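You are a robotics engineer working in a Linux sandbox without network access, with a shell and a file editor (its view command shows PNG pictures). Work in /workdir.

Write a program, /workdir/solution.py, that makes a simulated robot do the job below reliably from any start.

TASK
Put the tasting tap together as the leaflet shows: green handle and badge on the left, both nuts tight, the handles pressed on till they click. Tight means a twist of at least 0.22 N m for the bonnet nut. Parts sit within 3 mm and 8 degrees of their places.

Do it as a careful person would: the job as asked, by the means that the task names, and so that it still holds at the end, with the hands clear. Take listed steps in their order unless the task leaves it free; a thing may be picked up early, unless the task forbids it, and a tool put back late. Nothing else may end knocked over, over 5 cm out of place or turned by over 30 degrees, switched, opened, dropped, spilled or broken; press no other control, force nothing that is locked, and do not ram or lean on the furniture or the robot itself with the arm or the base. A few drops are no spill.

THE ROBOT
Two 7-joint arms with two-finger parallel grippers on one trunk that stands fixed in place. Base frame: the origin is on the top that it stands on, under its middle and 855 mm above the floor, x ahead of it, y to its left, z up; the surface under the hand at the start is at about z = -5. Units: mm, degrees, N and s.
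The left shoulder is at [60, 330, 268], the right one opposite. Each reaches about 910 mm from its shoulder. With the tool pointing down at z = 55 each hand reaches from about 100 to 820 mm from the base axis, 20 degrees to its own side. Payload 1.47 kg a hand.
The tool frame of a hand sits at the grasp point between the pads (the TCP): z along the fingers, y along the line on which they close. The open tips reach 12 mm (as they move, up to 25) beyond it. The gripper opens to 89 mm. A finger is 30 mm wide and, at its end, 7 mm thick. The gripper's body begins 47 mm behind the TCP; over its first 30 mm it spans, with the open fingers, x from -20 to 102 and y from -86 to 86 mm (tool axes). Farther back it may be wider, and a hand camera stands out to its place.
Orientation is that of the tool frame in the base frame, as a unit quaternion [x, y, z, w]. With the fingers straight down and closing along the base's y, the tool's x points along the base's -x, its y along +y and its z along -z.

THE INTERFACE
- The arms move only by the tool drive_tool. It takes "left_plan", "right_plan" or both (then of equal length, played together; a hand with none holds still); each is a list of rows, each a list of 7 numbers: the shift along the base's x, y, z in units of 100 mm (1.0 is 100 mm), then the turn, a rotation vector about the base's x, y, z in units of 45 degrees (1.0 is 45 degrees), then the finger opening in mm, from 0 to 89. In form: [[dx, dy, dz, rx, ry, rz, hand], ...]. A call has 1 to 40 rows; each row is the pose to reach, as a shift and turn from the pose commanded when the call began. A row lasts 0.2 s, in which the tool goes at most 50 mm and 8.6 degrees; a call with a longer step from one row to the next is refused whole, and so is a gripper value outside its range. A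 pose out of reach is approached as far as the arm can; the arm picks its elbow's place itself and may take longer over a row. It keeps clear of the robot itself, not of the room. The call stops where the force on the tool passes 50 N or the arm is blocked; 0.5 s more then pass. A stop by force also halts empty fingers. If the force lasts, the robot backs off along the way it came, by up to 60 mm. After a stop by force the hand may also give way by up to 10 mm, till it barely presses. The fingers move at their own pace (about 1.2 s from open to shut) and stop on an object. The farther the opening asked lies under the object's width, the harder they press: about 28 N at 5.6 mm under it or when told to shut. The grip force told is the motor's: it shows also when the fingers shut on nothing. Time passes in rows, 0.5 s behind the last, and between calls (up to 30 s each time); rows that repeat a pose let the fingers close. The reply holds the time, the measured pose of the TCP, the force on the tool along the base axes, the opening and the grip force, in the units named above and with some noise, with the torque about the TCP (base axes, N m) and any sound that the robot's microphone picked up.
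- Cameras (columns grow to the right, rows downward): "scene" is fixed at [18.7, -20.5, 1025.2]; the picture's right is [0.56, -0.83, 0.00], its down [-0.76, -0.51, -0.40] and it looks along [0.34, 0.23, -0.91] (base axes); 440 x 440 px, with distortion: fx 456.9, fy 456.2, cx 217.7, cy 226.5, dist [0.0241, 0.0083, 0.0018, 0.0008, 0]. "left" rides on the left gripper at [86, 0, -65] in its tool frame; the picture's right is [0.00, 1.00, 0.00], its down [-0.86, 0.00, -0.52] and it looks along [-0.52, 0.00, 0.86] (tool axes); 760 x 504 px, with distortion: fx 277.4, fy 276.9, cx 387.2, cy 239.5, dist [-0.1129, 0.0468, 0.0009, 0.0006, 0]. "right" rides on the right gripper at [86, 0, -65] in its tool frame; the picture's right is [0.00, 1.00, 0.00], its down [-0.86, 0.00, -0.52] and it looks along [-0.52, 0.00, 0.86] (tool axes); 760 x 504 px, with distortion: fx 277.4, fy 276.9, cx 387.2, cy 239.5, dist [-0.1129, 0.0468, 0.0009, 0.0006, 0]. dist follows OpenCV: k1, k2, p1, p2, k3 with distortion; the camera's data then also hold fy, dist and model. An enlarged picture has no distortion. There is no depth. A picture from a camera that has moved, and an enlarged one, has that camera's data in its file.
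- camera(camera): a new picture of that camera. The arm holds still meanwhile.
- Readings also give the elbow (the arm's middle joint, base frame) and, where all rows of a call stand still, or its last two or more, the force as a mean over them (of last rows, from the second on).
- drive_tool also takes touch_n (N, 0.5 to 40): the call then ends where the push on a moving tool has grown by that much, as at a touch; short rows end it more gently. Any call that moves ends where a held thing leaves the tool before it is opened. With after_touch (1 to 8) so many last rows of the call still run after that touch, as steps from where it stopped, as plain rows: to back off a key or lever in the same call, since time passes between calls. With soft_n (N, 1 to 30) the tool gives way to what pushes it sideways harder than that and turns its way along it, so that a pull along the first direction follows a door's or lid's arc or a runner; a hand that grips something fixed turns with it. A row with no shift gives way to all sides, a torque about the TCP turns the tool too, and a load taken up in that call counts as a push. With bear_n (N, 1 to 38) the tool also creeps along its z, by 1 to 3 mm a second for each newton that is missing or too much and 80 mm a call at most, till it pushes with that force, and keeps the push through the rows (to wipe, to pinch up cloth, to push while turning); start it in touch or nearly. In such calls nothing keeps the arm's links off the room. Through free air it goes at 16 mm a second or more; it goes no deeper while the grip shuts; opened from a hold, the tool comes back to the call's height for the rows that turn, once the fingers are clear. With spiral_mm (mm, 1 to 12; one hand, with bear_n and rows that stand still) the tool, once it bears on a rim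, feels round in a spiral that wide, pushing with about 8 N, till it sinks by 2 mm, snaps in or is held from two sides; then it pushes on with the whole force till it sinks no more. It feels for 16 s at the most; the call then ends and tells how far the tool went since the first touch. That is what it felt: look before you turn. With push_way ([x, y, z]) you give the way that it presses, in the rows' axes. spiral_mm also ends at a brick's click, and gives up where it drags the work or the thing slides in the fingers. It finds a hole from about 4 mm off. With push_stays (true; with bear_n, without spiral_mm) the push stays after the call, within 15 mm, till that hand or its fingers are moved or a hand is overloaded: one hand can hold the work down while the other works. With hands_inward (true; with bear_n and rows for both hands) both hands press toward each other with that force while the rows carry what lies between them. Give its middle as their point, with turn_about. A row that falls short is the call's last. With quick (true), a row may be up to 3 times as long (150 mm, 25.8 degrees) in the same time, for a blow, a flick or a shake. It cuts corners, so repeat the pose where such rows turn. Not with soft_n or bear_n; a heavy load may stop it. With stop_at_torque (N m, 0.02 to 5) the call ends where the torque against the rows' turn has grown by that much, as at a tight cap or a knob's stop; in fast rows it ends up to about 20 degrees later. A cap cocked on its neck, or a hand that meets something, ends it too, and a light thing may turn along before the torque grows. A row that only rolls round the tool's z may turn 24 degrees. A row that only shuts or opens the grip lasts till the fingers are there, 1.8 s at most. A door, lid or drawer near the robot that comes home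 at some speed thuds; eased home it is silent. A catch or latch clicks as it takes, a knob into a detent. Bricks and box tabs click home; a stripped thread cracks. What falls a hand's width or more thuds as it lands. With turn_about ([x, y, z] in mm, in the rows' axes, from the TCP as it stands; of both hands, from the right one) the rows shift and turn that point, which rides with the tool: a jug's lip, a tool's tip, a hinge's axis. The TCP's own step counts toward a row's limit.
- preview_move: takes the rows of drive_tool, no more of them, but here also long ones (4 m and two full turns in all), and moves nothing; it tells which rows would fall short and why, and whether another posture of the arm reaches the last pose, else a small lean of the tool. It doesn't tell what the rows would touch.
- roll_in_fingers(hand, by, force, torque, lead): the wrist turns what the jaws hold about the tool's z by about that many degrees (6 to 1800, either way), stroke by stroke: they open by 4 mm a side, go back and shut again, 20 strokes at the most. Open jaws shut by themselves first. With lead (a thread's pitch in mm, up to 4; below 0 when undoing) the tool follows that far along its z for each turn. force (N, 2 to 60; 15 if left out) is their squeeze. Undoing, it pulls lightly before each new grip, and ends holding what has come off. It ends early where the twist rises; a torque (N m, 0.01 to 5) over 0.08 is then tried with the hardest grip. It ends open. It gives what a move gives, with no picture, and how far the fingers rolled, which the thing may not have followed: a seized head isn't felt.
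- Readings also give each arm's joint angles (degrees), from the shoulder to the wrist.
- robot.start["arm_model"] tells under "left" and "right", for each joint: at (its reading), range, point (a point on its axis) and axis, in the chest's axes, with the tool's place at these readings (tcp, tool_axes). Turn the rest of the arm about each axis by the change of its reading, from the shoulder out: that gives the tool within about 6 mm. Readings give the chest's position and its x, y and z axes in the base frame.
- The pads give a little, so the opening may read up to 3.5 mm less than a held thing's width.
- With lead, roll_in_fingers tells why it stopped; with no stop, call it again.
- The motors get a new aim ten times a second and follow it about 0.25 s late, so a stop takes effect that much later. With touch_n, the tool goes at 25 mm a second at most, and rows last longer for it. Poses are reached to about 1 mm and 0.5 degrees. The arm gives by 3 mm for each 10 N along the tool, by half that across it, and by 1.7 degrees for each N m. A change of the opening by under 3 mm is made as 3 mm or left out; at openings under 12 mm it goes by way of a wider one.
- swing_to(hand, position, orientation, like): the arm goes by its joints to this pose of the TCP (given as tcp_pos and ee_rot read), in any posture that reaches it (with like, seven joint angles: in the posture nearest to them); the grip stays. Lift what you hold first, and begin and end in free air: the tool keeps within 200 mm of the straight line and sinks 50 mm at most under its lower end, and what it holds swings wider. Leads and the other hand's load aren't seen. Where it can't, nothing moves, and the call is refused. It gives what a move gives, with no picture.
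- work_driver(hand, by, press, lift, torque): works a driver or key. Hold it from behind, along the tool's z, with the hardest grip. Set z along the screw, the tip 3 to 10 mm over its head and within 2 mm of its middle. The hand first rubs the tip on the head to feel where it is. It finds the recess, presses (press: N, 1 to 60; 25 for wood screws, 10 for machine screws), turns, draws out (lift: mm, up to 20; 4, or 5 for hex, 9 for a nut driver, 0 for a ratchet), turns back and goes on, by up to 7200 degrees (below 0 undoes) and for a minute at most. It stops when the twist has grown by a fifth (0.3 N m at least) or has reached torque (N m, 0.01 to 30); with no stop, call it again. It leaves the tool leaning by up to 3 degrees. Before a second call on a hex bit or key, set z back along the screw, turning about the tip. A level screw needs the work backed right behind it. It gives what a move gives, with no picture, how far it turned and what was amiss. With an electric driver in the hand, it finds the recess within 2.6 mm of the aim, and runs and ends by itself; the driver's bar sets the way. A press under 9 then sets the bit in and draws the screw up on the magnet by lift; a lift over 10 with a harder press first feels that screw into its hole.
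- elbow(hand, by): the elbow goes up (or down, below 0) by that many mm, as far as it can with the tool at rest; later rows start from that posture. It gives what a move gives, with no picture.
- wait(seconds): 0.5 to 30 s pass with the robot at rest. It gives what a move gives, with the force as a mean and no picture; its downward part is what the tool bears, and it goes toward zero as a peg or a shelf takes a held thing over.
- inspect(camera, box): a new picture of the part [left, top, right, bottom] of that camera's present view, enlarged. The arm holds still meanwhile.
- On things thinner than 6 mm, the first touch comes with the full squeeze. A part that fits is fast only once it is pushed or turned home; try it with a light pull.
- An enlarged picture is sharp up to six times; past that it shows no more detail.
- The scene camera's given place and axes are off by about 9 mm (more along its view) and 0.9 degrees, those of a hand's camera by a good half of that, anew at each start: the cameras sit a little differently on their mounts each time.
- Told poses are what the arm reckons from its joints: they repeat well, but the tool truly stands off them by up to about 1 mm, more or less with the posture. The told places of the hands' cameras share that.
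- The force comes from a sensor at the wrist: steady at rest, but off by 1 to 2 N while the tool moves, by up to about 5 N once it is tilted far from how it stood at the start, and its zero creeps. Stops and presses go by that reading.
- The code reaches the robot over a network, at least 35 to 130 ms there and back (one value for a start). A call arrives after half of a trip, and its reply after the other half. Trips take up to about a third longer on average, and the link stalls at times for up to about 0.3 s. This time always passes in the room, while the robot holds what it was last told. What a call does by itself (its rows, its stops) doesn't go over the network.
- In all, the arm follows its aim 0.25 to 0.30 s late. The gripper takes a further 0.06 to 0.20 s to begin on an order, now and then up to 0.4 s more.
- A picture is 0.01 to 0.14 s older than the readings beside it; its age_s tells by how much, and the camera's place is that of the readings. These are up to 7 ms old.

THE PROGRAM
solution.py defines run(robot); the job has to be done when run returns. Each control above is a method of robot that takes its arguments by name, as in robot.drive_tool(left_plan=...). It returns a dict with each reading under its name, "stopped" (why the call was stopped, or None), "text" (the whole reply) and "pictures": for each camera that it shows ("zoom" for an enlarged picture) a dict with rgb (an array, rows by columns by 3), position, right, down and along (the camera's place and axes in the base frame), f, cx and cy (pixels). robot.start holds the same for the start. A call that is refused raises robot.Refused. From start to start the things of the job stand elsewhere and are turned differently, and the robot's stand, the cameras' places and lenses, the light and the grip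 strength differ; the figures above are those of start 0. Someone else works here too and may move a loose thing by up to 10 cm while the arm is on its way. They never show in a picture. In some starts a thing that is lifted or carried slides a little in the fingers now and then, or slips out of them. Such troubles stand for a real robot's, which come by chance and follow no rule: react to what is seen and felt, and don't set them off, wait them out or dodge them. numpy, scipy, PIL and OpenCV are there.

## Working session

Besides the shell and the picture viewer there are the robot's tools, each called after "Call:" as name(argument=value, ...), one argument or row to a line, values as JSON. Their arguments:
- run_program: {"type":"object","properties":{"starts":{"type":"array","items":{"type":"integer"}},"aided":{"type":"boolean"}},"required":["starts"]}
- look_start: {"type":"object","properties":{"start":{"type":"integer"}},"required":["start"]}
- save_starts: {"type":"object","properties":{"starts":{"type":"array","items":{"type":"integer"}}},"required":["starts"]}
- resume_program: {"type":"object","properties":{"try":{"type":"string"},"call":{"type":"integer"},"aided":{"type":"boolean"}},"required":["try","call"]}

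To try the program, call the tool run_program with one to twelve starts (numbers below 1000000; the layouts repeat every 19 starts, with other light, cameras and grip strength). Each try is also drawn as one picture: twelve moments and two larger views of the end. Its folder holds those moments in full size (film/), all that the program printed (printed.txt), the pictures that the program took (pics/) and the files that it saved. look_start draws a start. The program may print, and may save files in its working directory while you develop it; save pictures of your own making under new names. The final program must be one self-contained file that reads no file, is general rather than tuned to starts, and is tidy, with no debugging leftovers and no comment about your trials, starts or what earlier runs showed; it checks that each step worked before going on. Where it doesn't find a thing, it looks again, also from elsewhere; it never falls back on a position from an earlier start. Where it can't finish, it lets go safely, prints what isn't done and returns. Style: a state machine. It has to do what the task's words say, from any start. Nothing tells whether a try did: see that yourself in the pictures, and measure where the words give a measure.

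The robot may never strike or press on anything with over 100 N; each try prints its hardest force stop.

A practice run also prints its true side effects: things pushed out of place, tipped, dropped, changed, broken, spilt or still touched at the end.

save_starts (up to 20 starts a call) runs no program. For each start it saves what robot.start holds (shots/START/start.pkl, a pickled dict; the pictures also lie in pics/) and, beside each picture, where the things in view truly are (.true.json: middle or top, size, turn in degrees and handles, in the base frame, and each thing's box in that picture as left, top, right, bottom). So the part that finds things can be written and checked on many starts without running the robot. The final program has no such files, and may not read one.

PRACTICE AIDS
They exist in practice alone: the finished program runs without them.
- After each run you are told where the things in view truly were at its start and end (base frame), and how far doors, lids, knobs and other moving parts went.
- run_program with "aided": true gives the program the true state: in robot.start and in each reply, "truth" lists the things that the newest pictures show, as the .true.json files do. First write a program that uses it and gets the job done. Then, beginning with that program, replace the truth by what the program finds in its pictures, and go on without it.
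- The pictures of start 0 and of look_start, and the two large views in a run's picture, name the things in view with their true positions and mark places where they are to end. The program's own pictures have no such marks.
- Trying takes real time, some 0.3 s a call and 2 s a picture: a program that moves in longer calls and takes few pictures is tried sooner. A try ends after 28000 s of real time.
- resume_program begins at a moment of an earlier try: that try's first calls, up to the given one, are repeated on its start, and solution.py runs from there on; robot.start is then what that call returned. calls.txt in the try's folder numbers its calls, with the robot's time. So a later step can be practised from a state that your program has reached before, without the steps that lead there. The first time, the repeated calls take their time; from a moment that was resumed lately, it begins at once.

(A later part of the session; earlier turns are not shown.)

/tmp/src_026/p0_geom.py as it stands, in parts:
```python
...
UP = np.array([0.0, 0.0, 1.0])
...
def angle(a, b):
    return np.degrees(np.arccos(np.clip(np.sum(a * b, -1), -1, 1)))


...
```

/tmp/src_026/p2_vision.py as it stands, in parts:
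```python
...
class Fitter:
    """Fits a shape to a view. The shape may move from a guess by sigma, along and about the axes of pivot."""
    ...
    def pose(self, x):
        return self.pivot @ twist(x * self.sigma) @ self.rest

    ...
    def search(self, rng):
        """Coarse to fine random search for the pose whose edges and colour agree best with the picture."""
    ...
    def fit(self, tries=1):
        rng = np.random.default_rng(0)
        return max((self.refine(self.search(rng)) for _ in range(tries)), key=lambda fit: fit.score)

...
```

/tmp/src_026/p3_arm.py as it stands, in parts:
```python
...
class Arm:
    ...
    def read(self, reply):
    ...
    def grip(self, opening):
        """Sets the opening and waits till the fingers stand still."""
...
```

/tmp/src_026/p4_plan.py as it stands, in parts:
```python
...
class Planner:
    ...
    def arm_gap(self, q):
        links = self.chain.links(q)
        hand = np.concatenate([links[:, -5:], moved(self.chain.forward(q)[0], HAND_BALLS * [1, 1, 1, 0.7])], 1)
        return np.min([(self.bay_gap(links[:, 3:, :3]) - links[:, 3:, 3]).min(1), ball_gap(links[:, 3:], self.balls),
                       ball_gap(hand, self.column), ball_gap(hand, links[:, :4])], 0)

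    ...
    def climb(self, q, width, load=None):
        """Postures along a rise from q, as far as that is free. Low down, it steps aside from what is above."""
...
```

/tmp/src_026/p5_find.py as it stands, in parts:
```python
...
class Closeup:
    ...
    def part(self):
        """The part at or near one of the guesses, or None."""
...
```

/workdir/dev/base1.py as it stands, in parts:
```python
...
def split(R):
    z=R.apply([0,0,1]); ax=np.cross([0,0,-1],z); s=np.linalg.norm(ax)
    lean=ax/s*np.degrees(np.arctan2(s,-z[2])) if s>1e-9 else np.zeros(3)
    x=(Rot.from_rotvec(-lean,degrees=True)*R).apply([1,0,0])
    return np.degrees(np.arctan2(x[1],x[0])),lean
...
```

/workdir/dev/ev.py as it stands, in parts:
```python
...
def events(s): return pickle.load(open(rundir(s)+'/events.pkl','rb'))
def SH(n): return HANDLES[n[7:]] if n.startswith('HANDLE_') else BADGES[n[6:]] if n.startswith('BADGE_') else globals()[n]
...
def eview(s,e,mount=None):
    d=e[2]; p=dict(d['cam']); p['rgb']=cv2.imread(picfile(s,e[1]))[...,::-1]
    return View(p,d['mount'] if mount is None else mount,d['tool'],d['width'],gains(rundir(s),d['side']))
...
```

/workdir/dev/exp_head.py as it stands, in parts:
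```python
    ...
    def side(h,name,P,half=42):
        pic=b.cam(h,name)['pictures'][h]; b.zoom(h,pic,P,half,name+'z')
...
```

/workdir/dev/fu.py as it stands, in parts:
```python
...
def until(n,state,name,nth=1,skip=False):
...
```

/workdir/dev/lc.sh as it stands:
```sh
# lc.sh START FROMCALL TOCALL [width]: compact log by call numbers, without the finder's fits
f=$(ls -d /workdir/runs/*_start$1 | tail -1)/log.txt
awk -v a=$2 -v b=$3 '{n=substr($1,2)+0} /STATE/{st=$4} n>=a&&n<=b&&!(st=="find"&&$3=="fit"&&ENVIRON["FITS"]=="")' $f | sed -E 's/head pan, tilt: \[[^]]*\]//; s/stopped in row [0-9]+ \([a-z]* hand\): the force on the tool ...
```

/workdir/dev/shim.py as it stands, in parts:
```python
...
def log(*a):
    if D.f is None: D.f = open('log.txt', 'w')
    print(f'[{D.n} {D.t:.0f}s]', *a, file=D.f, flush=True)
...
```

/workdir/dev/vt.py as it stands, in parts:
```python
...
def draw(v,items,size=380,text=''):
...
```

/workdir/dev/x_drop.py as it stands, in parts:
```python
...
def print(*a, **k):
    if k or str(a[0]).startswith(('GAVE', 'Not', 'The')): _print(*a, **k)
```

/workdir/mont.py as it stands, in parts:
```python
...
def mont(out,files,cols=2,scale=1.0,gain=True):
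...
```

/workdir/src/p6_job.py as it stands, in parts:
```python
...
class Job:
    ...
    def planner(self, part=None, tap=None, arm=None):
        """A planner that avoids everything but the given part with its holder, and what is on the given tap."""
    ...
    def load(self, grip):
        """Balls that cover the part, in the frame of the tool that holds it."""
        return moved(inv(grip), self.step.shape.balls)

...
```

View /workdir/runs/026_start105/film.png

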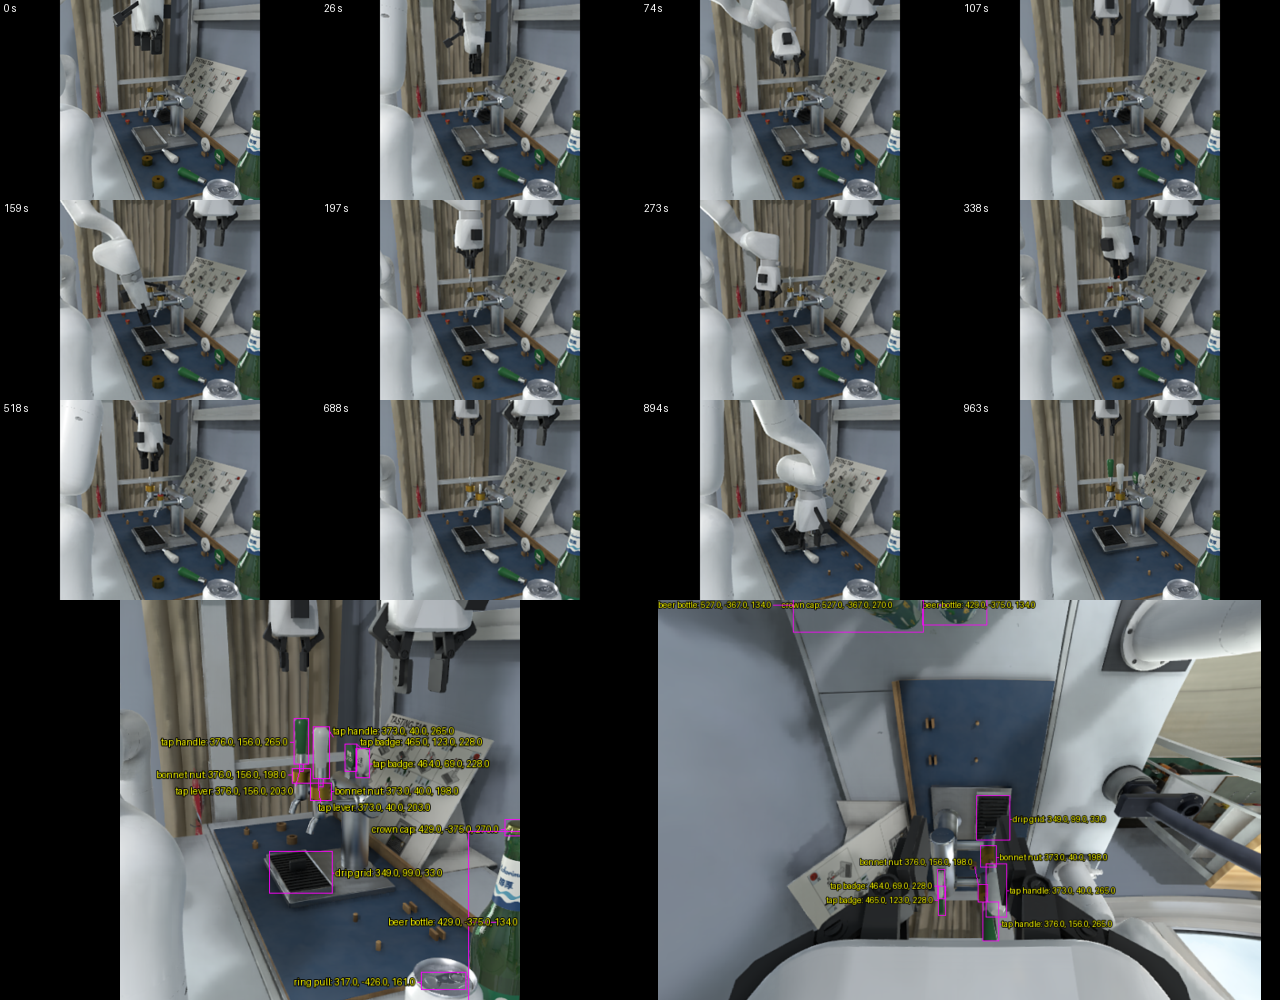

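```bash
cd /workdir && sh dev/lc.sh 105 326 364 125 | grep -v cpu; echo; sh dev/lc.sh 103 384 397 125 | grep -v cpu; echo; sh dev/lc.sh 108 72 90 125 | grep -v cpu
```

```text
[327] seen BADGE_green (90.1,-254.4,-0.5 t0.2@-169 x@-0) H s0.92
[328] drive r (90.0,-257.2,93.2 t11.8@-90 x@-90) w 27.6 T 
[330] seen BADGE_green (90.6,-254.2,-0.6 t0.2@-173 x@-1) H s0.80
[331] drive r (90.0,-256.5,57.7 t11.8@-92 x@-91) w 27.6 T 
[332] drive r (90.0,-256.5,57.7 t11.8@-92 x@-91) w 8.1 
[333] drive r (90.0,-256.5,57.7 t11.8@-92 x@-91) w 8.1 
[334] drive r (90.2,-257.3,93.7 t11.8@-92 x@-91) w 8.1 
[335] drive r (89.9,-257.7,127.7 t11.8@-92 x@-91) w 8.1 
[335] carry green badge
[337] fit BADGE_green (89.8,-253.8,68.9 t0.1@73 x@-1) [-1. 0.6 -0.3] e0.91 c0.81 s0.87
[337] fit BADGE_green (89.7,-253.8,68.9 t0.3@173 x@-0) [-1. 0.6 -0.3] e0.89 c0.81 s0.87
[338] drive r (89.8,-256.9,157.8 t11.8@-92 x@-91) w 8.1 
[339] swing r (60.9,22.9,314.7 t11.7@-91 x@-90) w 8.1 dq 2 
[340] drive r (60.9,24.2,285.6 t11.7@-91 x@-90) w 8.1 
[340] insert green badge
[342] fit SLOT (59.8,27.0,190.0 t0.0@95 x@-0) [-0.2 -0. 0.] e0.90 c1.00 s0.90
[343] fit BADGE_green (59.9,23.0,229.7 t2.2@94 x@0) [0. -4.1 2.8] e0.84 c0.75 s0.76
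[343] fit BADGE_green (59.8,19.8,229.9 t6.9@91 x@0) [0. -7.3 3.] e0.84 c0.75 s0.82
[344] drive r (60.5,25.0,282.4 t18.6@-90 x@-90) w 8.1 T 
[345] drive r (60.9,25.1,261.2 t18.5@-90 x@-91) w 8.1 T TOUCH
[346] drive r (60.9,25.0,261.1 t18.5@-90 x@-91) w 8.1 T TOUCH
[346] TROUBLE insert green badge Trouble("the green badge doesn't go in")
[346] recover green badge
[347] drive r (60.1,24.8,275.2 t18.6@-90 x@-90) w 8.1 
[348] drive r (59.9,24.8,334.6 t18.5@-90 x@-91) w 8.1 
[348] carry green badge
[350] fit BADGE_green (59.5,30.2,276.6 t0.2@-86 x@0) [0.2 3.2 -2.8] e0.81 c0.78 s0.78
[350] fit BADGE_green (59.6,34.9,276.8 t6.8@-91 x@-0) [0.3 7.8 -2.5] e0.93 c0.81 s0.91
[351] swing r (60.7,23.1,285.5 t11.8@-91 x@-90) w 8.1 dq 3 
[351] insert green badge
[353] fit SLOT (60.0,26.9,190.0 t0.0@95 x@-0) [0. -0.1 0.] e0.86 c1.00 s0.86
[354] fit BADGE_green (59.5,26.2,225.6 t1.1@75 x@0) [-0.1 -0.9 -0.1] e0.86 c0.76 s0.81
[354] fit BADGE_green (59.4,23.0,225.8 t5.6@89 x@1) [-0.2 -4.1 0.1] e0.83 c0.75 s0.81
[355] drive r (59.9,23.6,284.5 t12.8@-91 x@-90) w 8.1 T 
[356] drive r (59.6,23.8,248.3 t13.0@-91 x@-90) F [0.7 2.7 0.8] w 8.1 T 
[357] drive r (59.7,23.5,247.3 t13.0@-91 x@-90) w 22.0 
[358] drive r (59.8,23.1,285.0 t13.0@-91 x@-90) w 22.0 
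[358] check green badge
[360] fit BADGE_green (59.7,28.7,188.8 t0.2@-144 x@-0) [-0.3 1.7 -1.2] e0.82 c0.89 s0.78
[360] fit BADGE_green (59.8,29.0,188.7 t0.5@-112 x@-0) [-0.2 2. -1.3] e0.83 c0.89 s0.80
[360] find white badge
[361] swing r (20.0,-280.4,399.7 t0.0@90 x@-90) w 22.0 dq 1 
[364] seen HANDLE_green (9.7,-314.1,8.8 t84.5@124 x@124) R s0.80

[384] drive r (90.0,-174.8,93.2 t24.0@-90 x@-90) w 8.1 
[385] drive r (90.2,-174.9,128.0 t24.0@-91 x@-90) w 8.1 
[385] carry white badge
[387] fit BADGE_white (90.3,-168.4,70.1 t1.2@-88 x@-0) [-0.4 1.1 -0.4] e0.92 c0.69 s0.88
[387] fit BADGE_white (90.3,-168.3,70.1 t1.4@-89 x@-0) [-0.4 1.2 -0.4] e0.93 c0.69 s0.89
[388] drive r (89.3,-174.7,217.7 t24.0@-90 x@-90) w 8.1 
[389] swing r (59.8,-32.2,314.4 t22.8@-90 x@-90) w 8.1 dq 10 
[390] drive r (60.8,-32.9,284.4 t22.9@-90 x@-90) w 8.1 
[390] insert white badge
[392] fit SLOT (60.1,-26.8,190.0 t0.0@95 x@-0) [0.1 0.2 0.] e0.82 c1.00 s0.82
[393] fit BADGE_white (60.3,-28.0,226.1 t0.6@-82 x@-0) [-0.1 0.3 0.2] e0.89 c0.03 s0.60
[393] fit BADGE_white (60.3,-27.9,226.1 t0.8@-84 x@-0) [-0.1 0.4 0.2] e0.89 c0.03 s0.61
[394] drive r (60.2,-32.2,283.8 t22.4@-90 x@-90) w 8.1 T 
[395] drive r (60.1,-31.4,259.7 t22.5@-90 x@-90) F [-0.3 1.5 0.8] w 8.1 T TOUCH
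[396] drive r (60.2,-31.3,259.5 t22.6@-90 x@-90) F [-0.4 2.7 1.3] w 8.1 T TOUCH
[396] TROUBLE insert white badge Trouble("the white badge doesn't go in")
[396] recover white badge
[397] drive r (60.0,-31.2,274.3 t22.4@-90 x@-90) w 8.1 

[72] drive l (70.4,225.4,111.1 t17.8@179 x@0) w 28.3 
[72] grasp drip grid
[74] seen GRID (90.2,224.8,0.3 t0.2@159 x@-0) A s0.77
[75] drive l (71.6,225.0,75.3 t16.0@-180 x@-0) w 28.3 T 
[77] seen GRID (90.3,225.0,0.4 t0.5@6 x@-0) A s0.78
[78] drive l (72.2,225.4,40.0 t15.6@179 x@0) w 28.3 T 
[79] drive l (72.2,225.3,39.9 t15.3@-180 x@-0) w 8.0 
[80] drive l (72.2,225.3,39.9 t15.3@-180 x@-0) w 8.0 
[81] drive l (72.3,224.6,75.7 t15.3@-180 x@-0) w 8.0 
[82] drive l (71.8,225.1,110.7 t15.4@-180 x@-0) w 0.7 
[82] carry drip grid
[84] fit GRID (94.9,225.1,64.8 t0.7@10 x@-0) [5.1 0.2 -6.] e0.37 c0.45 s0.24
[84] fit GRID (93.8,223.9,64.5 t10.1@19 x@-1) [3.9 -1. -6.3] e0.34 c0.49 s0.23
[84] TROUBLE carry drip grid Trouble("the drip grid isn't seen in the fingers")
[84] recover drip grid
[85] drive l (71.9,225.2,110.4 t15.3@-180 x@-0) w 0.0 stopped in row 1 (left hand): the held thing left the tool
[86] drive l (71.9,225.3,171.0 t15.4@-180 x@-0) w 0.0 
[87] drive l (71.9,225.2,170.2 t15.4@-180 x@-0) w 39.9 
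[87] find drip grid
[88] drive l (71.8,225.1,260.8 t15.4@-180 x@-0) w 39.9 
[89] swing l (20.4,250.1,400.1 t0.4@161 x@90) w 39.9 dq 6 
```

```bash
cd /workdir && sed -n '/def feel_in/,/def let_go/p' src/p6_job.py; sh dev/lc.sh 103 398 412 125 | grep -v cpu; cat > /tmp/t.py <<'E'
exec(open('/workdir/dev/ev.py').read())
ims=[]
for s,n in ((105,337),(105,343),(105,354),(103,393)):
    e=[e for e in events(s) if e[0]=='fit' and e[1]==n]; d=e[0][2]; v=eview(s,e[0]); sh=SH(d['shape'])
    f=Fitter(v,sh,d['guess'],(.4,.3,.4,.3,.4,.3),d['pivot']).fit(4)
    ims+=[draw(v,[(sh,f.pose)],380,f'{n} tight {f.score:.2f} e{f.edges:.2f}'),draw(v,[(sh,e[1][2]['pose'])],380,f"wide e{e[1][2]['edges']:.2f}")]
mont('/tmp/a.png',ims,4,1,False)
E
python /tmp/t.py
```

```text
    def feel_in(self, goal, enough):
        """Lowers the held part gently till the tool is at goal, giving way to what guides it. Tells whether it got there."""
        arm, idle, aside = self.arm, self.arm.force, np.zeros(3)
        for _ in range(4):
            before = arm.tool[2, 3]
            arm.line(shift(*aside) @ shift(z=-1.5) @ goal, 2, touch=5)
            if arm.tool[2, 3] - goal[2, 3] < enough or arm.tool[2, 3] > before - 0.5:
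                break
            aside += 0.2 * (arm.force - idle) * [1, 1, 0]
        if arm.tool[2, 3] - goal[2, 3] > enough and self.troubles and not self.step.handling.squeeze:
            arm.bear(10, spiral_mm=3)
        return arm.tool[2, 3] - goal[2, 3] < enough

    def let_go(self, way_out):
[398] drive r (59.8,-32.1,334.1 t22.3@-90 x@-90) w 8.1 
[398] carry white badge
[400] fit BADGE_white (59.8,-26.7,276.4 t0.2@-152 x@0) [-0.1 -0. 0.2] e0.90 c0.65 s0.87
[400] fit BADGE_white (59.8,-26.7,276.3 t0.2@-164 x@0) [-0.1 -0. 0.2] e0.91 c0.65 s0.87
[401] swing r (59.4,-31.7,283.6 t22.4@-90 x@-90) w 8.1 dq 11 
[401] insert white badge
[403] fit SLOT (60.0,-26.8,190.0 t0.0@95 x@-0) [0. 0.2 0.] e0.80 c1.00 s0.80
[404] fit BADGE_white (59.9,-27.0,225.9 t0.2@-157 x@0) [0.3 0.1 -0.2] e0.87 c0.03 s0.59
[404] fit BADGE_white (59.9,-27.0,225.9 t0.3@-163 x@0) [0.3 0.1 -0.2] e0.88 c0.03 s0.60
[405] drive r (59.5,-32.0,283.8 t22.4@-90 x@-90) w 8.1 T 
[406] drive r (59.6,-30.8,247.9 t22.6@-91 x@-90) F [0.8 1.3 2.5] w 8.1 T 
[407] drive r (59.5,-31.6,246.3 t22.4@-90 x@-90) w 22.1 
[408] drive r (59.9,-32.1,283.8 t22.4@-90 x@-90) w 22.1 
[408] check white badge
[410] fit BADGE_white (60.3,-27.0,190.3 t0.3@177 x@-0) [0.3 -0. 0.3] e0.79 c0.26 s0.62
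[410] fit BADGE_white (60.3,-27.0,190.3 t0.4@171 x@-0) [0.3 -0. 0.3] e0.79 c0.26 s0.62
[410] find green handle
[411] swing r (19.6,-280.5,400.6 t0.1@-42 x@-90) w 22.1 dq 0 
```

View /tmp/a.png

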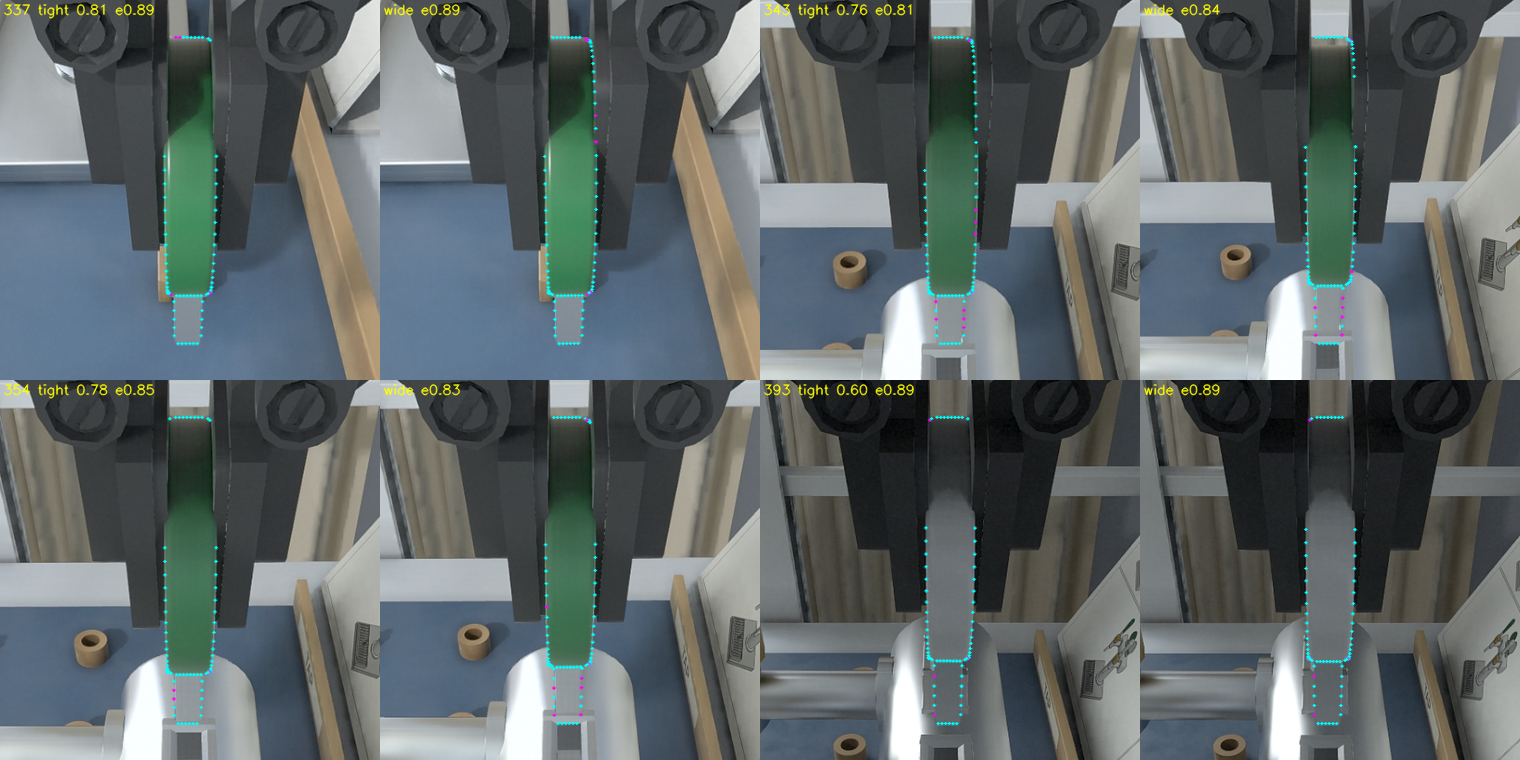

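```bash
cd /workdir && sh dev/lc.sh 105 372 500 125 | grep "SLOT\|fit NUT\|F \[\|press\|check\|insert\|TOUCH" | head -50; python - <<'E'
import re,glob,numpy as np
for f in sorted(glob.glob('/workdir/runs/02[46]_*/log.txt')):
    st='';out=[]
    for l in open(f):
        if 'STATE' in l: st=l.split('STATE')[1].strip()
        m=re.search(r' F \[([^\]]*)\]',l)
        if m:
            F=np.array(m.group(1).split(),float)
            if np.hypot(*F[:2])>7 or (abs(F[2])>12 and 'press' not in st): out.append(f"{l.split()[0]}] {st} {F.round().astype(int)}")
    print(f[-16:-8],out[:4],len(out))
E
```

```text
[372] drive r (89.7,-174.7,92.8 t24.2@-90 x@-90) F [-0.3 1. 0.] w 27.9 T 
[379] drive r (89.9,-175.8,127.4 t24.0@-91 x@-91) F [-0.4 1. -0.5] w 8.1 
[384] drive r (60.0,-32.2,284.5 t22.8@-90 x@-90) F [-0.2 1.1 -0.1] w 8.1 
[384] insert white badge
[386] fit SLOT (60.1,-27.2,190.0 t0.0@95 x@-0) [0.1 -0.2 0.] e0.95 c1.00 s0.95
[389] drive r (59.8,-30.6,247.9 t22.4@-90 x@-89) F [-0.8 3. 2.7] w 8.1 T 
[391] check white badge
[415] swing r (22.4,-202.7,283.5 t58.3@128 x@53) F [1.9 -0.3 -0.1] w 23.1 dq 22 
[416] swing r (-49.1,56.6,380.0 t86.8@180 x@-174) F [1.9 0.1 0.8] w 23.1 dq 4 
[417] drive r (-49.0,56.7,290.9 t86.4@180 x@-171) F [1.7 0. 1.3] w 23.1 
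[417] insert green handle
[419] fit NUT (-29.5,57.6,182.1 t0.0@95 x@-0) [0.5 0.1 0.1] e0.56 c0.69 s0.52
[421] drive r (-48.4,57.9,291.4 t86.4@180 x@-171) F [2. 0. 0.3] w 23.1 T 
[422] drive r (-47.9,57.6,256.6 t86.6@180 x@-171) F [1.7 -0.4 3.8] w 23.1 T 
[423] drive r (-47.8,57.7,255.7 t86.4@180 x@-164) F [1.7 0.1 1.] w 36.8 
[424] drive r (-48.4,57.4,291.2 t86.4@180 x@-164) F [1.8 0.1 1.1] w 36.8 
[424] check green handle
[426] press green handle
[427] drive r (-47.9,57.3,441.3 t86.1@180 x@-167) F [1.7 0.1 1.1] w 36.8 
[428] swing r (10.8,-11.8,337.1 t40.1@144 x@151) F [1.1 -0.7 0.1] w 36.8 dq 1 
[432] drive r (-29.9,57.6,327.1 t0.1@-113 x@135) w 0.0 T TOUCH
[433] drive r (-29.1,58.7,326.4 t1.4@-122 x@135) F [-0.4 -0.7 22.7] w 0.0 {'bear_n': 22, 'push_way': [0, 0, -1]} 
[434] drive r (-29.1,58.7,326.4 t1.4@-122 x@135) F [-0.1 -0.5 22.7] w 0.0 
[435] drive r (-28.6,59.3,325.6 t1.8@-124 x@135) F [-0.5 -1.2 29.9] w 0.0 {'bear_n': 30, 'push_way': [0, 0, -1]} heard: snap
[436] drive r (-28.4,59.5,325.6 t1.9@-126 x@135) F [-0.2 -0.7 29.8] w 0.0 
[438] check green handle
[464] swing r (-38.3,-73.3,322.2 t86.2@-120 x@58) F [0.8 1.3 0.4] w 23.7 dq 89 
[465] drive r (-39.0,-72.5,291.9 t86.1@-120 x@57) F [0.3 1.2 0.4] w 23.7 
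[465] insert white handle
[467] fit NUT (-28.6,-55.4,182.1 t0.0@95 x@-0) [1.4 2.1 0.1] e0.73 c0.71 s0.62
[469] drive r (-37.7,-73.1,295.5 t77.6@-121 x@78) F [0.4 1.4 0.8] w 23.7 T 
[470] drive r (-38.2,-72.6,260.1 t77.8@-121 x@79) F [0.3 1. 3.4] w 23.7 T 
[471] drive r (-38.3,-72.6,259.1 t77.8@-121 x@79) F [0.3 1.2 0.9] w 38.0 
[472] drive r (-38.1,-72.8,295.9 t77.8@-121 x@79) F [0.2 1.2 1.] w 38.0 
[472] check white handle
[474] press white handle
[475] drive r (-37.8,-72.6,445.8 t77.8@-121 x@79) F [0.2 1.5 0.9] w 38.0 
[476] swing r (-83.0,119.7,367.5 t59.4@-73 x@162) F [-0.3 1.5 0.1] w 38.0 dq 1 
[477] swing r (-74.7,72.2,336.7 t31.4@-60 x@175) F [-0.4 1.1 -0.3] w 38.0 dq 0 
[482] drive r (-29.4,-57.1,327.4 t0.2@-22 x@135) w 0.0 T TOUCH
[483] drive r (-28.4,-55.6,326.5 t1.1@-137 x@135) F [-0.4 -0.6 21.4] w 0.0 {'bear_n': 22, 'push_way': [0, 0, -1]} 
[484] drive r (-28.4,-55.7,326.5 t1.1@-137 x@135) F [-0.3 -0.5 21.2] w 0.0 
[485] drive r (-27.9,-55.2,325.7 t1.5@-135 x@135) F [-0.9 -1.3 29.9] w 0.0 {'bear_n': 30, 'push_way': [0, 0, -1]} heard: snap
[486] drive r (-27.8,-55.2,325.7 t1.5@-135 x@135) F [-0.8 -1. 29.8] w 0.0 
[488] check white handle
_start58 [] 0
_start60 [] 0
_start61 [] 0
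_start66 [] 0
_start69 [] 0
_start72 [] 0
_start75 [] 0
start100 [] 0
start101 [] 0
start103 [] 0
start105 [] 0
start106 [] 0
start108 [] 0
start109 [] 0
start111 [] 0
start112 [] 0
start114 [] 0
start116 [] 0
```

```bash
cd /workdir && sh dev/lc.sh 105 425 440 125 | grep "fit "; Q=1 sh dev/lc.sh 105 458 466 150 | grep -v "fit "; python - <<'E'
import re,glob
for f in sorted(glob.glob('/workdir/runs/02[46]_*/log.txt')):
    st='';out=[]
    for l in open(f):
        if 'STATE' in l: st=l.split('STATE')[1].strip()
        m=re.search(r'dq (\d+)',l)
        if m and int(m.group(1))>20: out.append(f"{l.split()[0]}] {st} {m.group(1)}")
    print(f[-16:-8],out)
E
```

```text
[426] fit HANDLE_green (-28.2,57.9,218.9 t0.1@42 x@0) [1.8 0.4 0.9] e0.89 c0.80 s0.85
[426] fit HANDLE_green (-28.2,57.9,218.9 t0.1@43 x@0) [1.8 0.4 0.9] e0.89 c0.80 s0.85
[440] fit HANDLE_green (-29.9,58.0,216.4 t0.1@-46 x@-0) [0.1 0.5 -0.6] e0.95 c0.95 s0.94
[440] fit HANDLE_green (-29.9,58.0,216.4 t0.1@-46 x@-0) [0.1 0.5 -0.6] e0.95 c0.95 s0.95
[458] drive r (-29.4,-145.2,98.4 t0.2@-133 x@-85) q [39 2 3 137 0 41 127] w 23.1 
[458] carry white handle
[461] drive r (-29.4,-145.7,308.0 t0.1@-133 x@-85) q [37 -12 4 115 1 76 126] w 23.1 
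[462] swing r (-2.8,-23.5,306.5 t43.7@-128 x@-22) q [47 -15 4 139 10 13 58] w 23.7 dq 1 
[462] REFUSED swing_to it found no way there; nothing
[463] drive r (-3.1,-24.1,455.9 t43.6@-128 x@-22) q [43 -20 5 118 7 38 61] w 23.7 
[463] REFUSED swing_to it found no way there; nothing
[464] swing r (-38.3,-73.3,322.2 t86.2@-120 x@58) q [-44 71 108 164 20 -61 -77] F [0.8 1.3 0.4] w 23.7 dq 89 
[465] drive r (-39.0,-72.5,291.9 t86.1@-120 x@57) q [-41 74 100 166 12 -64 -77] F [0.3 1.2 0.4] w 23.7 
[465] insert white handle
_start58 []
_start60 []
_start61 []
_start66 []
_start69 []
_start72 []
_start75 []
start100 ['[408] carry green handle 36']
start101 []
start103 []
start105 ['[415] carry green handle 22', '[464] carry white handle 89']
start106 []
start108 []
start109 []
start111 []
start112 []
start114 []
start116 []
```

```bash
cd /workdir && grep -a "^ *\(415\|416\|462\|464\) " runs/026_start105/calls.txt | cut -c1-300; grep -a "^ *40[78] " runs/026_start100/calls.txt | cut -c1-300; ls runs/026_start105; Q=1 sh dev/lc.sh 105 412 417 150 | grep -v "fit ";  Q=1 sh dev/lc.sh 100 404 410 190 | grep -v "fit "; grep -c REFUSED runs/02[46]_*/log.txt | grep -v ':0'; grep -h REFUSED runs/02[46]_*/log.txt | cut -d']' -f2 | sort | uniq -c
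```

```text
415 830.5 s swing_to
416 832.6 s swing_to
462 912.0 s swing_to
464 917.6 s swing_to
407 797.5 s drive_tool
408 798.1 s swing_to
calls.txt
events.pkl
film
film.png
log.txt
pics
printed.txt
solution.py
[414] drive r (-11.3,-283.3,307.8 t0.7@134 x@-56) q [22 -23 2 126 0 78 79] w 23.1 
[415] swing r (22.4,-202.7,283.5 t58.3@128 x@53) q [42 0 17 120 -53 90 9] F [1.9 -0.3 -0.1] w 23.1 dq 22 
[416] swing r (-49.1,56.6,380.0 t86.8@180 x@-174) q [19 20 73 114 -103 99 -61] F [1.9 0.1 0.8] w 23.1 dq 4 
[417] drive r (-49.0,56.7,290.9 t86.4@180 x@-171) q [27 30 66 118 -108 105 -51] F [1.7 0. 1.3] w 23.1 
[417] insert green handle
[404] drive r (-61.6,-246.6,99.0 t13.9@-173 x@7) q [22 -24 10 169 1 22 15] F [0.3 0.6 -1.] w 26.6 
[404] cpu 4
[404] carry green handle
[407] drive r (-61.4,-246.4,189.6 t14.0@-173 x@7) q [23 -39 8 161 2 44 13] w 25.2 | heard: thud
[408] swing r (-61.3,-246.5,189.5 t14.0@-173 x@7) q [23 -38 8 161 2 44 13] F [0.1 0.9 -1.] w 0.0 dq 36 | stopped (right hand): the held thing left the tool
[408] TROUBLE carry green handle Trouble('the right arm stopped on its way (stopped (right hand): the held thing left the tool)')
[408] recover green handle
[409] drive r (-61.4,-246.7,204.4 t14.0@-173 x@7) q [23 -40 8 159 2 47 12] F [0.3 0.7 -1.] w 0.0 
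[410] drive r (-61.6,-247.0,264.6 t14.0@-173 x@7) q [23 -43 7 150 2 58 12] w 0.0 
runs/026_start105/log.txt:2
      2  REFUSED swing_to it found no way there; nothing moved
```

```bash
cd /workdir && python - <<'E'
import re,glob,numpy as np
rows=[]
for f in sorted(glob.glob('/workdir/runs/02[246]_*/log.txt')):
    st='';q=None;s=int(re.search(r'start(\d+)',f).group(1))
    for l in open(f):
        if 'STATE' in l:
            if st.startswith('carry') and 'insert' in l and (np.abs(q-q0)[:6].max()>70 or dq>15): rows.append(f"L{s%19:2} {s} {st[6:]:13} t{t0:.0f}->{t:.0f} {q0} -> {q} dq{dq} z{zs}")
            st=l.split('STATE')[1].strip(); q0=q; t0=t if q is not None else 0; dq=0; zs=[]
        m=re.search(r',([\d.]+) tilt ([\d.]+)@.* q \[([^\]]*)\]',l)
        if m: q=np.array(m.group(3).split(),int); t=float(m.group(2))
        k=re.search(r'dq (\d+)',l)
        if k: dq=max(dq,int(k.group(1))); zs.append(round(float(m.group(1))))
print('\n'.join(re.sub(' +',' ',r) for r in sorted(rows)))
E
```

```text
L 2 116 drip grid t6->6 [-43 -40 52 162 43 48 153] -> [ 50 -39 20 166 9 50 -118] dq0 z[281]
L 2 116 green handle t20->71 [ 41 -3 6 141 -17 58 98] -> [ 41 -4 -1 127 79 72 61] dq2 z[339, 323]
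L 2 40 drip grid t6->6 [-43 -39 51 162 42 47 154] -> [ 50 -39 20 166 9 49 -118] dq1 z[280]
L 2 40 green handle t20->72 [ 42 -3 2 142 -17 57 -84] -> [ 79 -10 -2 159 24 -43 -12] dq2 z[312, 395]
L 3 60 green handle t14->72 [ 25 9 -5 126 6 59 15] -> [ 73 -7 -4 151 19 -38 -12] dq2 z[321, 444]
L 5 100 green handle t20->72 [ 54 -28 -14 168 -41 40 49] -> [ 31 10 1 112 72 86 58] dq1 z[227, 353]
L 8 103 green handle t0->86 [ 8 -13 2 153 0 40 98] -> [ 48 0 3 157 -4 -64 1] dq2 z[313, 446]
L 9 66 green handle t20->72 [ 47 -35 -17 170 -43 44 -128] -> [ 68 -17 4 164 29 -41 -16] dq2 z[302, 336]
L10 105 green handle t1->86 [ 23 -9 1 150 -1 39 80] -> [ 27 30 66 118 -108 105 -51] dq22 z[284, 380]
L10 105 white handle t0->86 [ 39 2 3 137 0 41 127] -> [-41 74 100 166 12 -64 -77] dq89 z[306, 322]
L11 106 green handle t34->45 [ 20 3 7 139 -48 49 118] -> [ 52 -16 6 135 24 18 152] dq3 z[257, 452]
L11 49 green handle t34->45 [ 22 1 5 141 -50 47 122] -> [ 54 -16 4 135 23 18 153] dq3 z[274, 362]
L13 108 right lever t15->14 [ 25 -5 -3 137 19 52 70] -> [ 37 1 16 107 14 67 108] dq16 z[320]
L15 53 green handle t14->72 [ 60 -13 3 153 -15 47 -52] -> [ 60 -11 0 157 -8 -38 5] dq2 z[318, 353]
L15 72 white handle t1->86 [ 42 -1 2 141 1 40 119] -> [ 25 2 -7 130 76 100 46] dq7 z[242, 345]
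L17 112 green handle t41->45 [ 41 -21 2 168 -74 37 125] -> [ 90 -20 -33 136 19 20 139] dq5 z[452]
```

```bash
cd /workdir && cat > /tmp/t.py <<'E'
import sys; A=sys.argv[1:]; sys.argv=sys.argv[:1]
exec(open('/workdir/dev/fu.py').read())
for n in map(int,A):
  for name in('green handle','white handle'):
    job=until(n,'grasp',name,skip=True); t=job.take; arm=job.arm
    if angle(t.part.pose[:3,2],UP)<10: continue
    s=f'{n} {name[:5]} {arm.side[0]} cost {t.cost:.1f} lean {180-angle(t.grip[:3,2],UP):.0f}'
    if t.then is not None:
        pl=job.planner(t.part); s+=f' then {t.then.round().astype(int)} gap {pl.arm_gap(t.then[None])[0]:.0f} rungs {len(pl.climb(t.then,t.hold.width,job.load(t.grip)))}'
    print(' '.join(s.split()),flush=True)
E
(python /tmp/t.py 1 2 3 5 7 8 > /tmp/o1 2>&1 &  python /tmp/t.py 9 10 11 15 17 18 > /tmp/o2 2>&1; wait); cat /tmp/o1 /tmp/o2 | grep -v HIDDEN
```

```text
1 green r cost 8.5 lean 72 then [ 47 6 0 114 84 62 65] gap 105 rungs 5
2 green r cost 11.4 lean 72 then [ 41 -5 0 128 80 72 60] gap 98 rungs 5
2 white r cost 10.7 lean 72 then [ 24 -15 0 140 71 85 54] gap 104 rungs 6
3 green r cost 8.8 lean 86 then [ 66 5 0 151 10 -62 -4] gap 74 rungs 5
5 green r cost 8.7 lean 72 then [ 35 -3 0 125 80 71 62] gap 123 rungs 5
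7 green r cost 8.2 lean 72 then [ 10 16 69 131 23 -34 149] gap 46 rungs 5
7 white r cost 9.3 lean 72 then [ 53 -9 -1 150 -29 -36 18] gap 119 rungs 5
8 green r cost 9.1 lean 86 then [ 51 0 0 157 -4 -63 1] gap 104 rungs 5
8 white r cost 7.6 lean 58 then [ 15 -11 0 125 57 85 -116] gap 160 rungs 5
9 green r cost 12.9 lean 86 then [ 67 3 0 164 16 -73 -4] gap 83 rungs 6
9 white r cost 6.1 lean 86
10 green r cost 13.5 lean 86 then [ 25 32 68 118 -109 106 -52] gap 33 rungs 6
10 white r cost 11.8 lean 86 then [ 56 3 0 164 12 -74 -3] gap 106 rungs 6
11 green r cost 5.9 lean 45 then [ 57 -16 2 136 22 16 153] gap 113 rungs 5
15 green r cost 13.3 lean 90
15 white r cost 9.7 lean 86 then [ 19 2 0 130 76 100 47] gap 84 rungs 5
17 green r cost 8.7 lean 45 then [ 95 -22 -37 135 14 22 144] gap 156 rungs 5
18 green r cost 9.4 lean 72 then [ 42 18 0 101 75 81 63] gap 98 rungs 5
```

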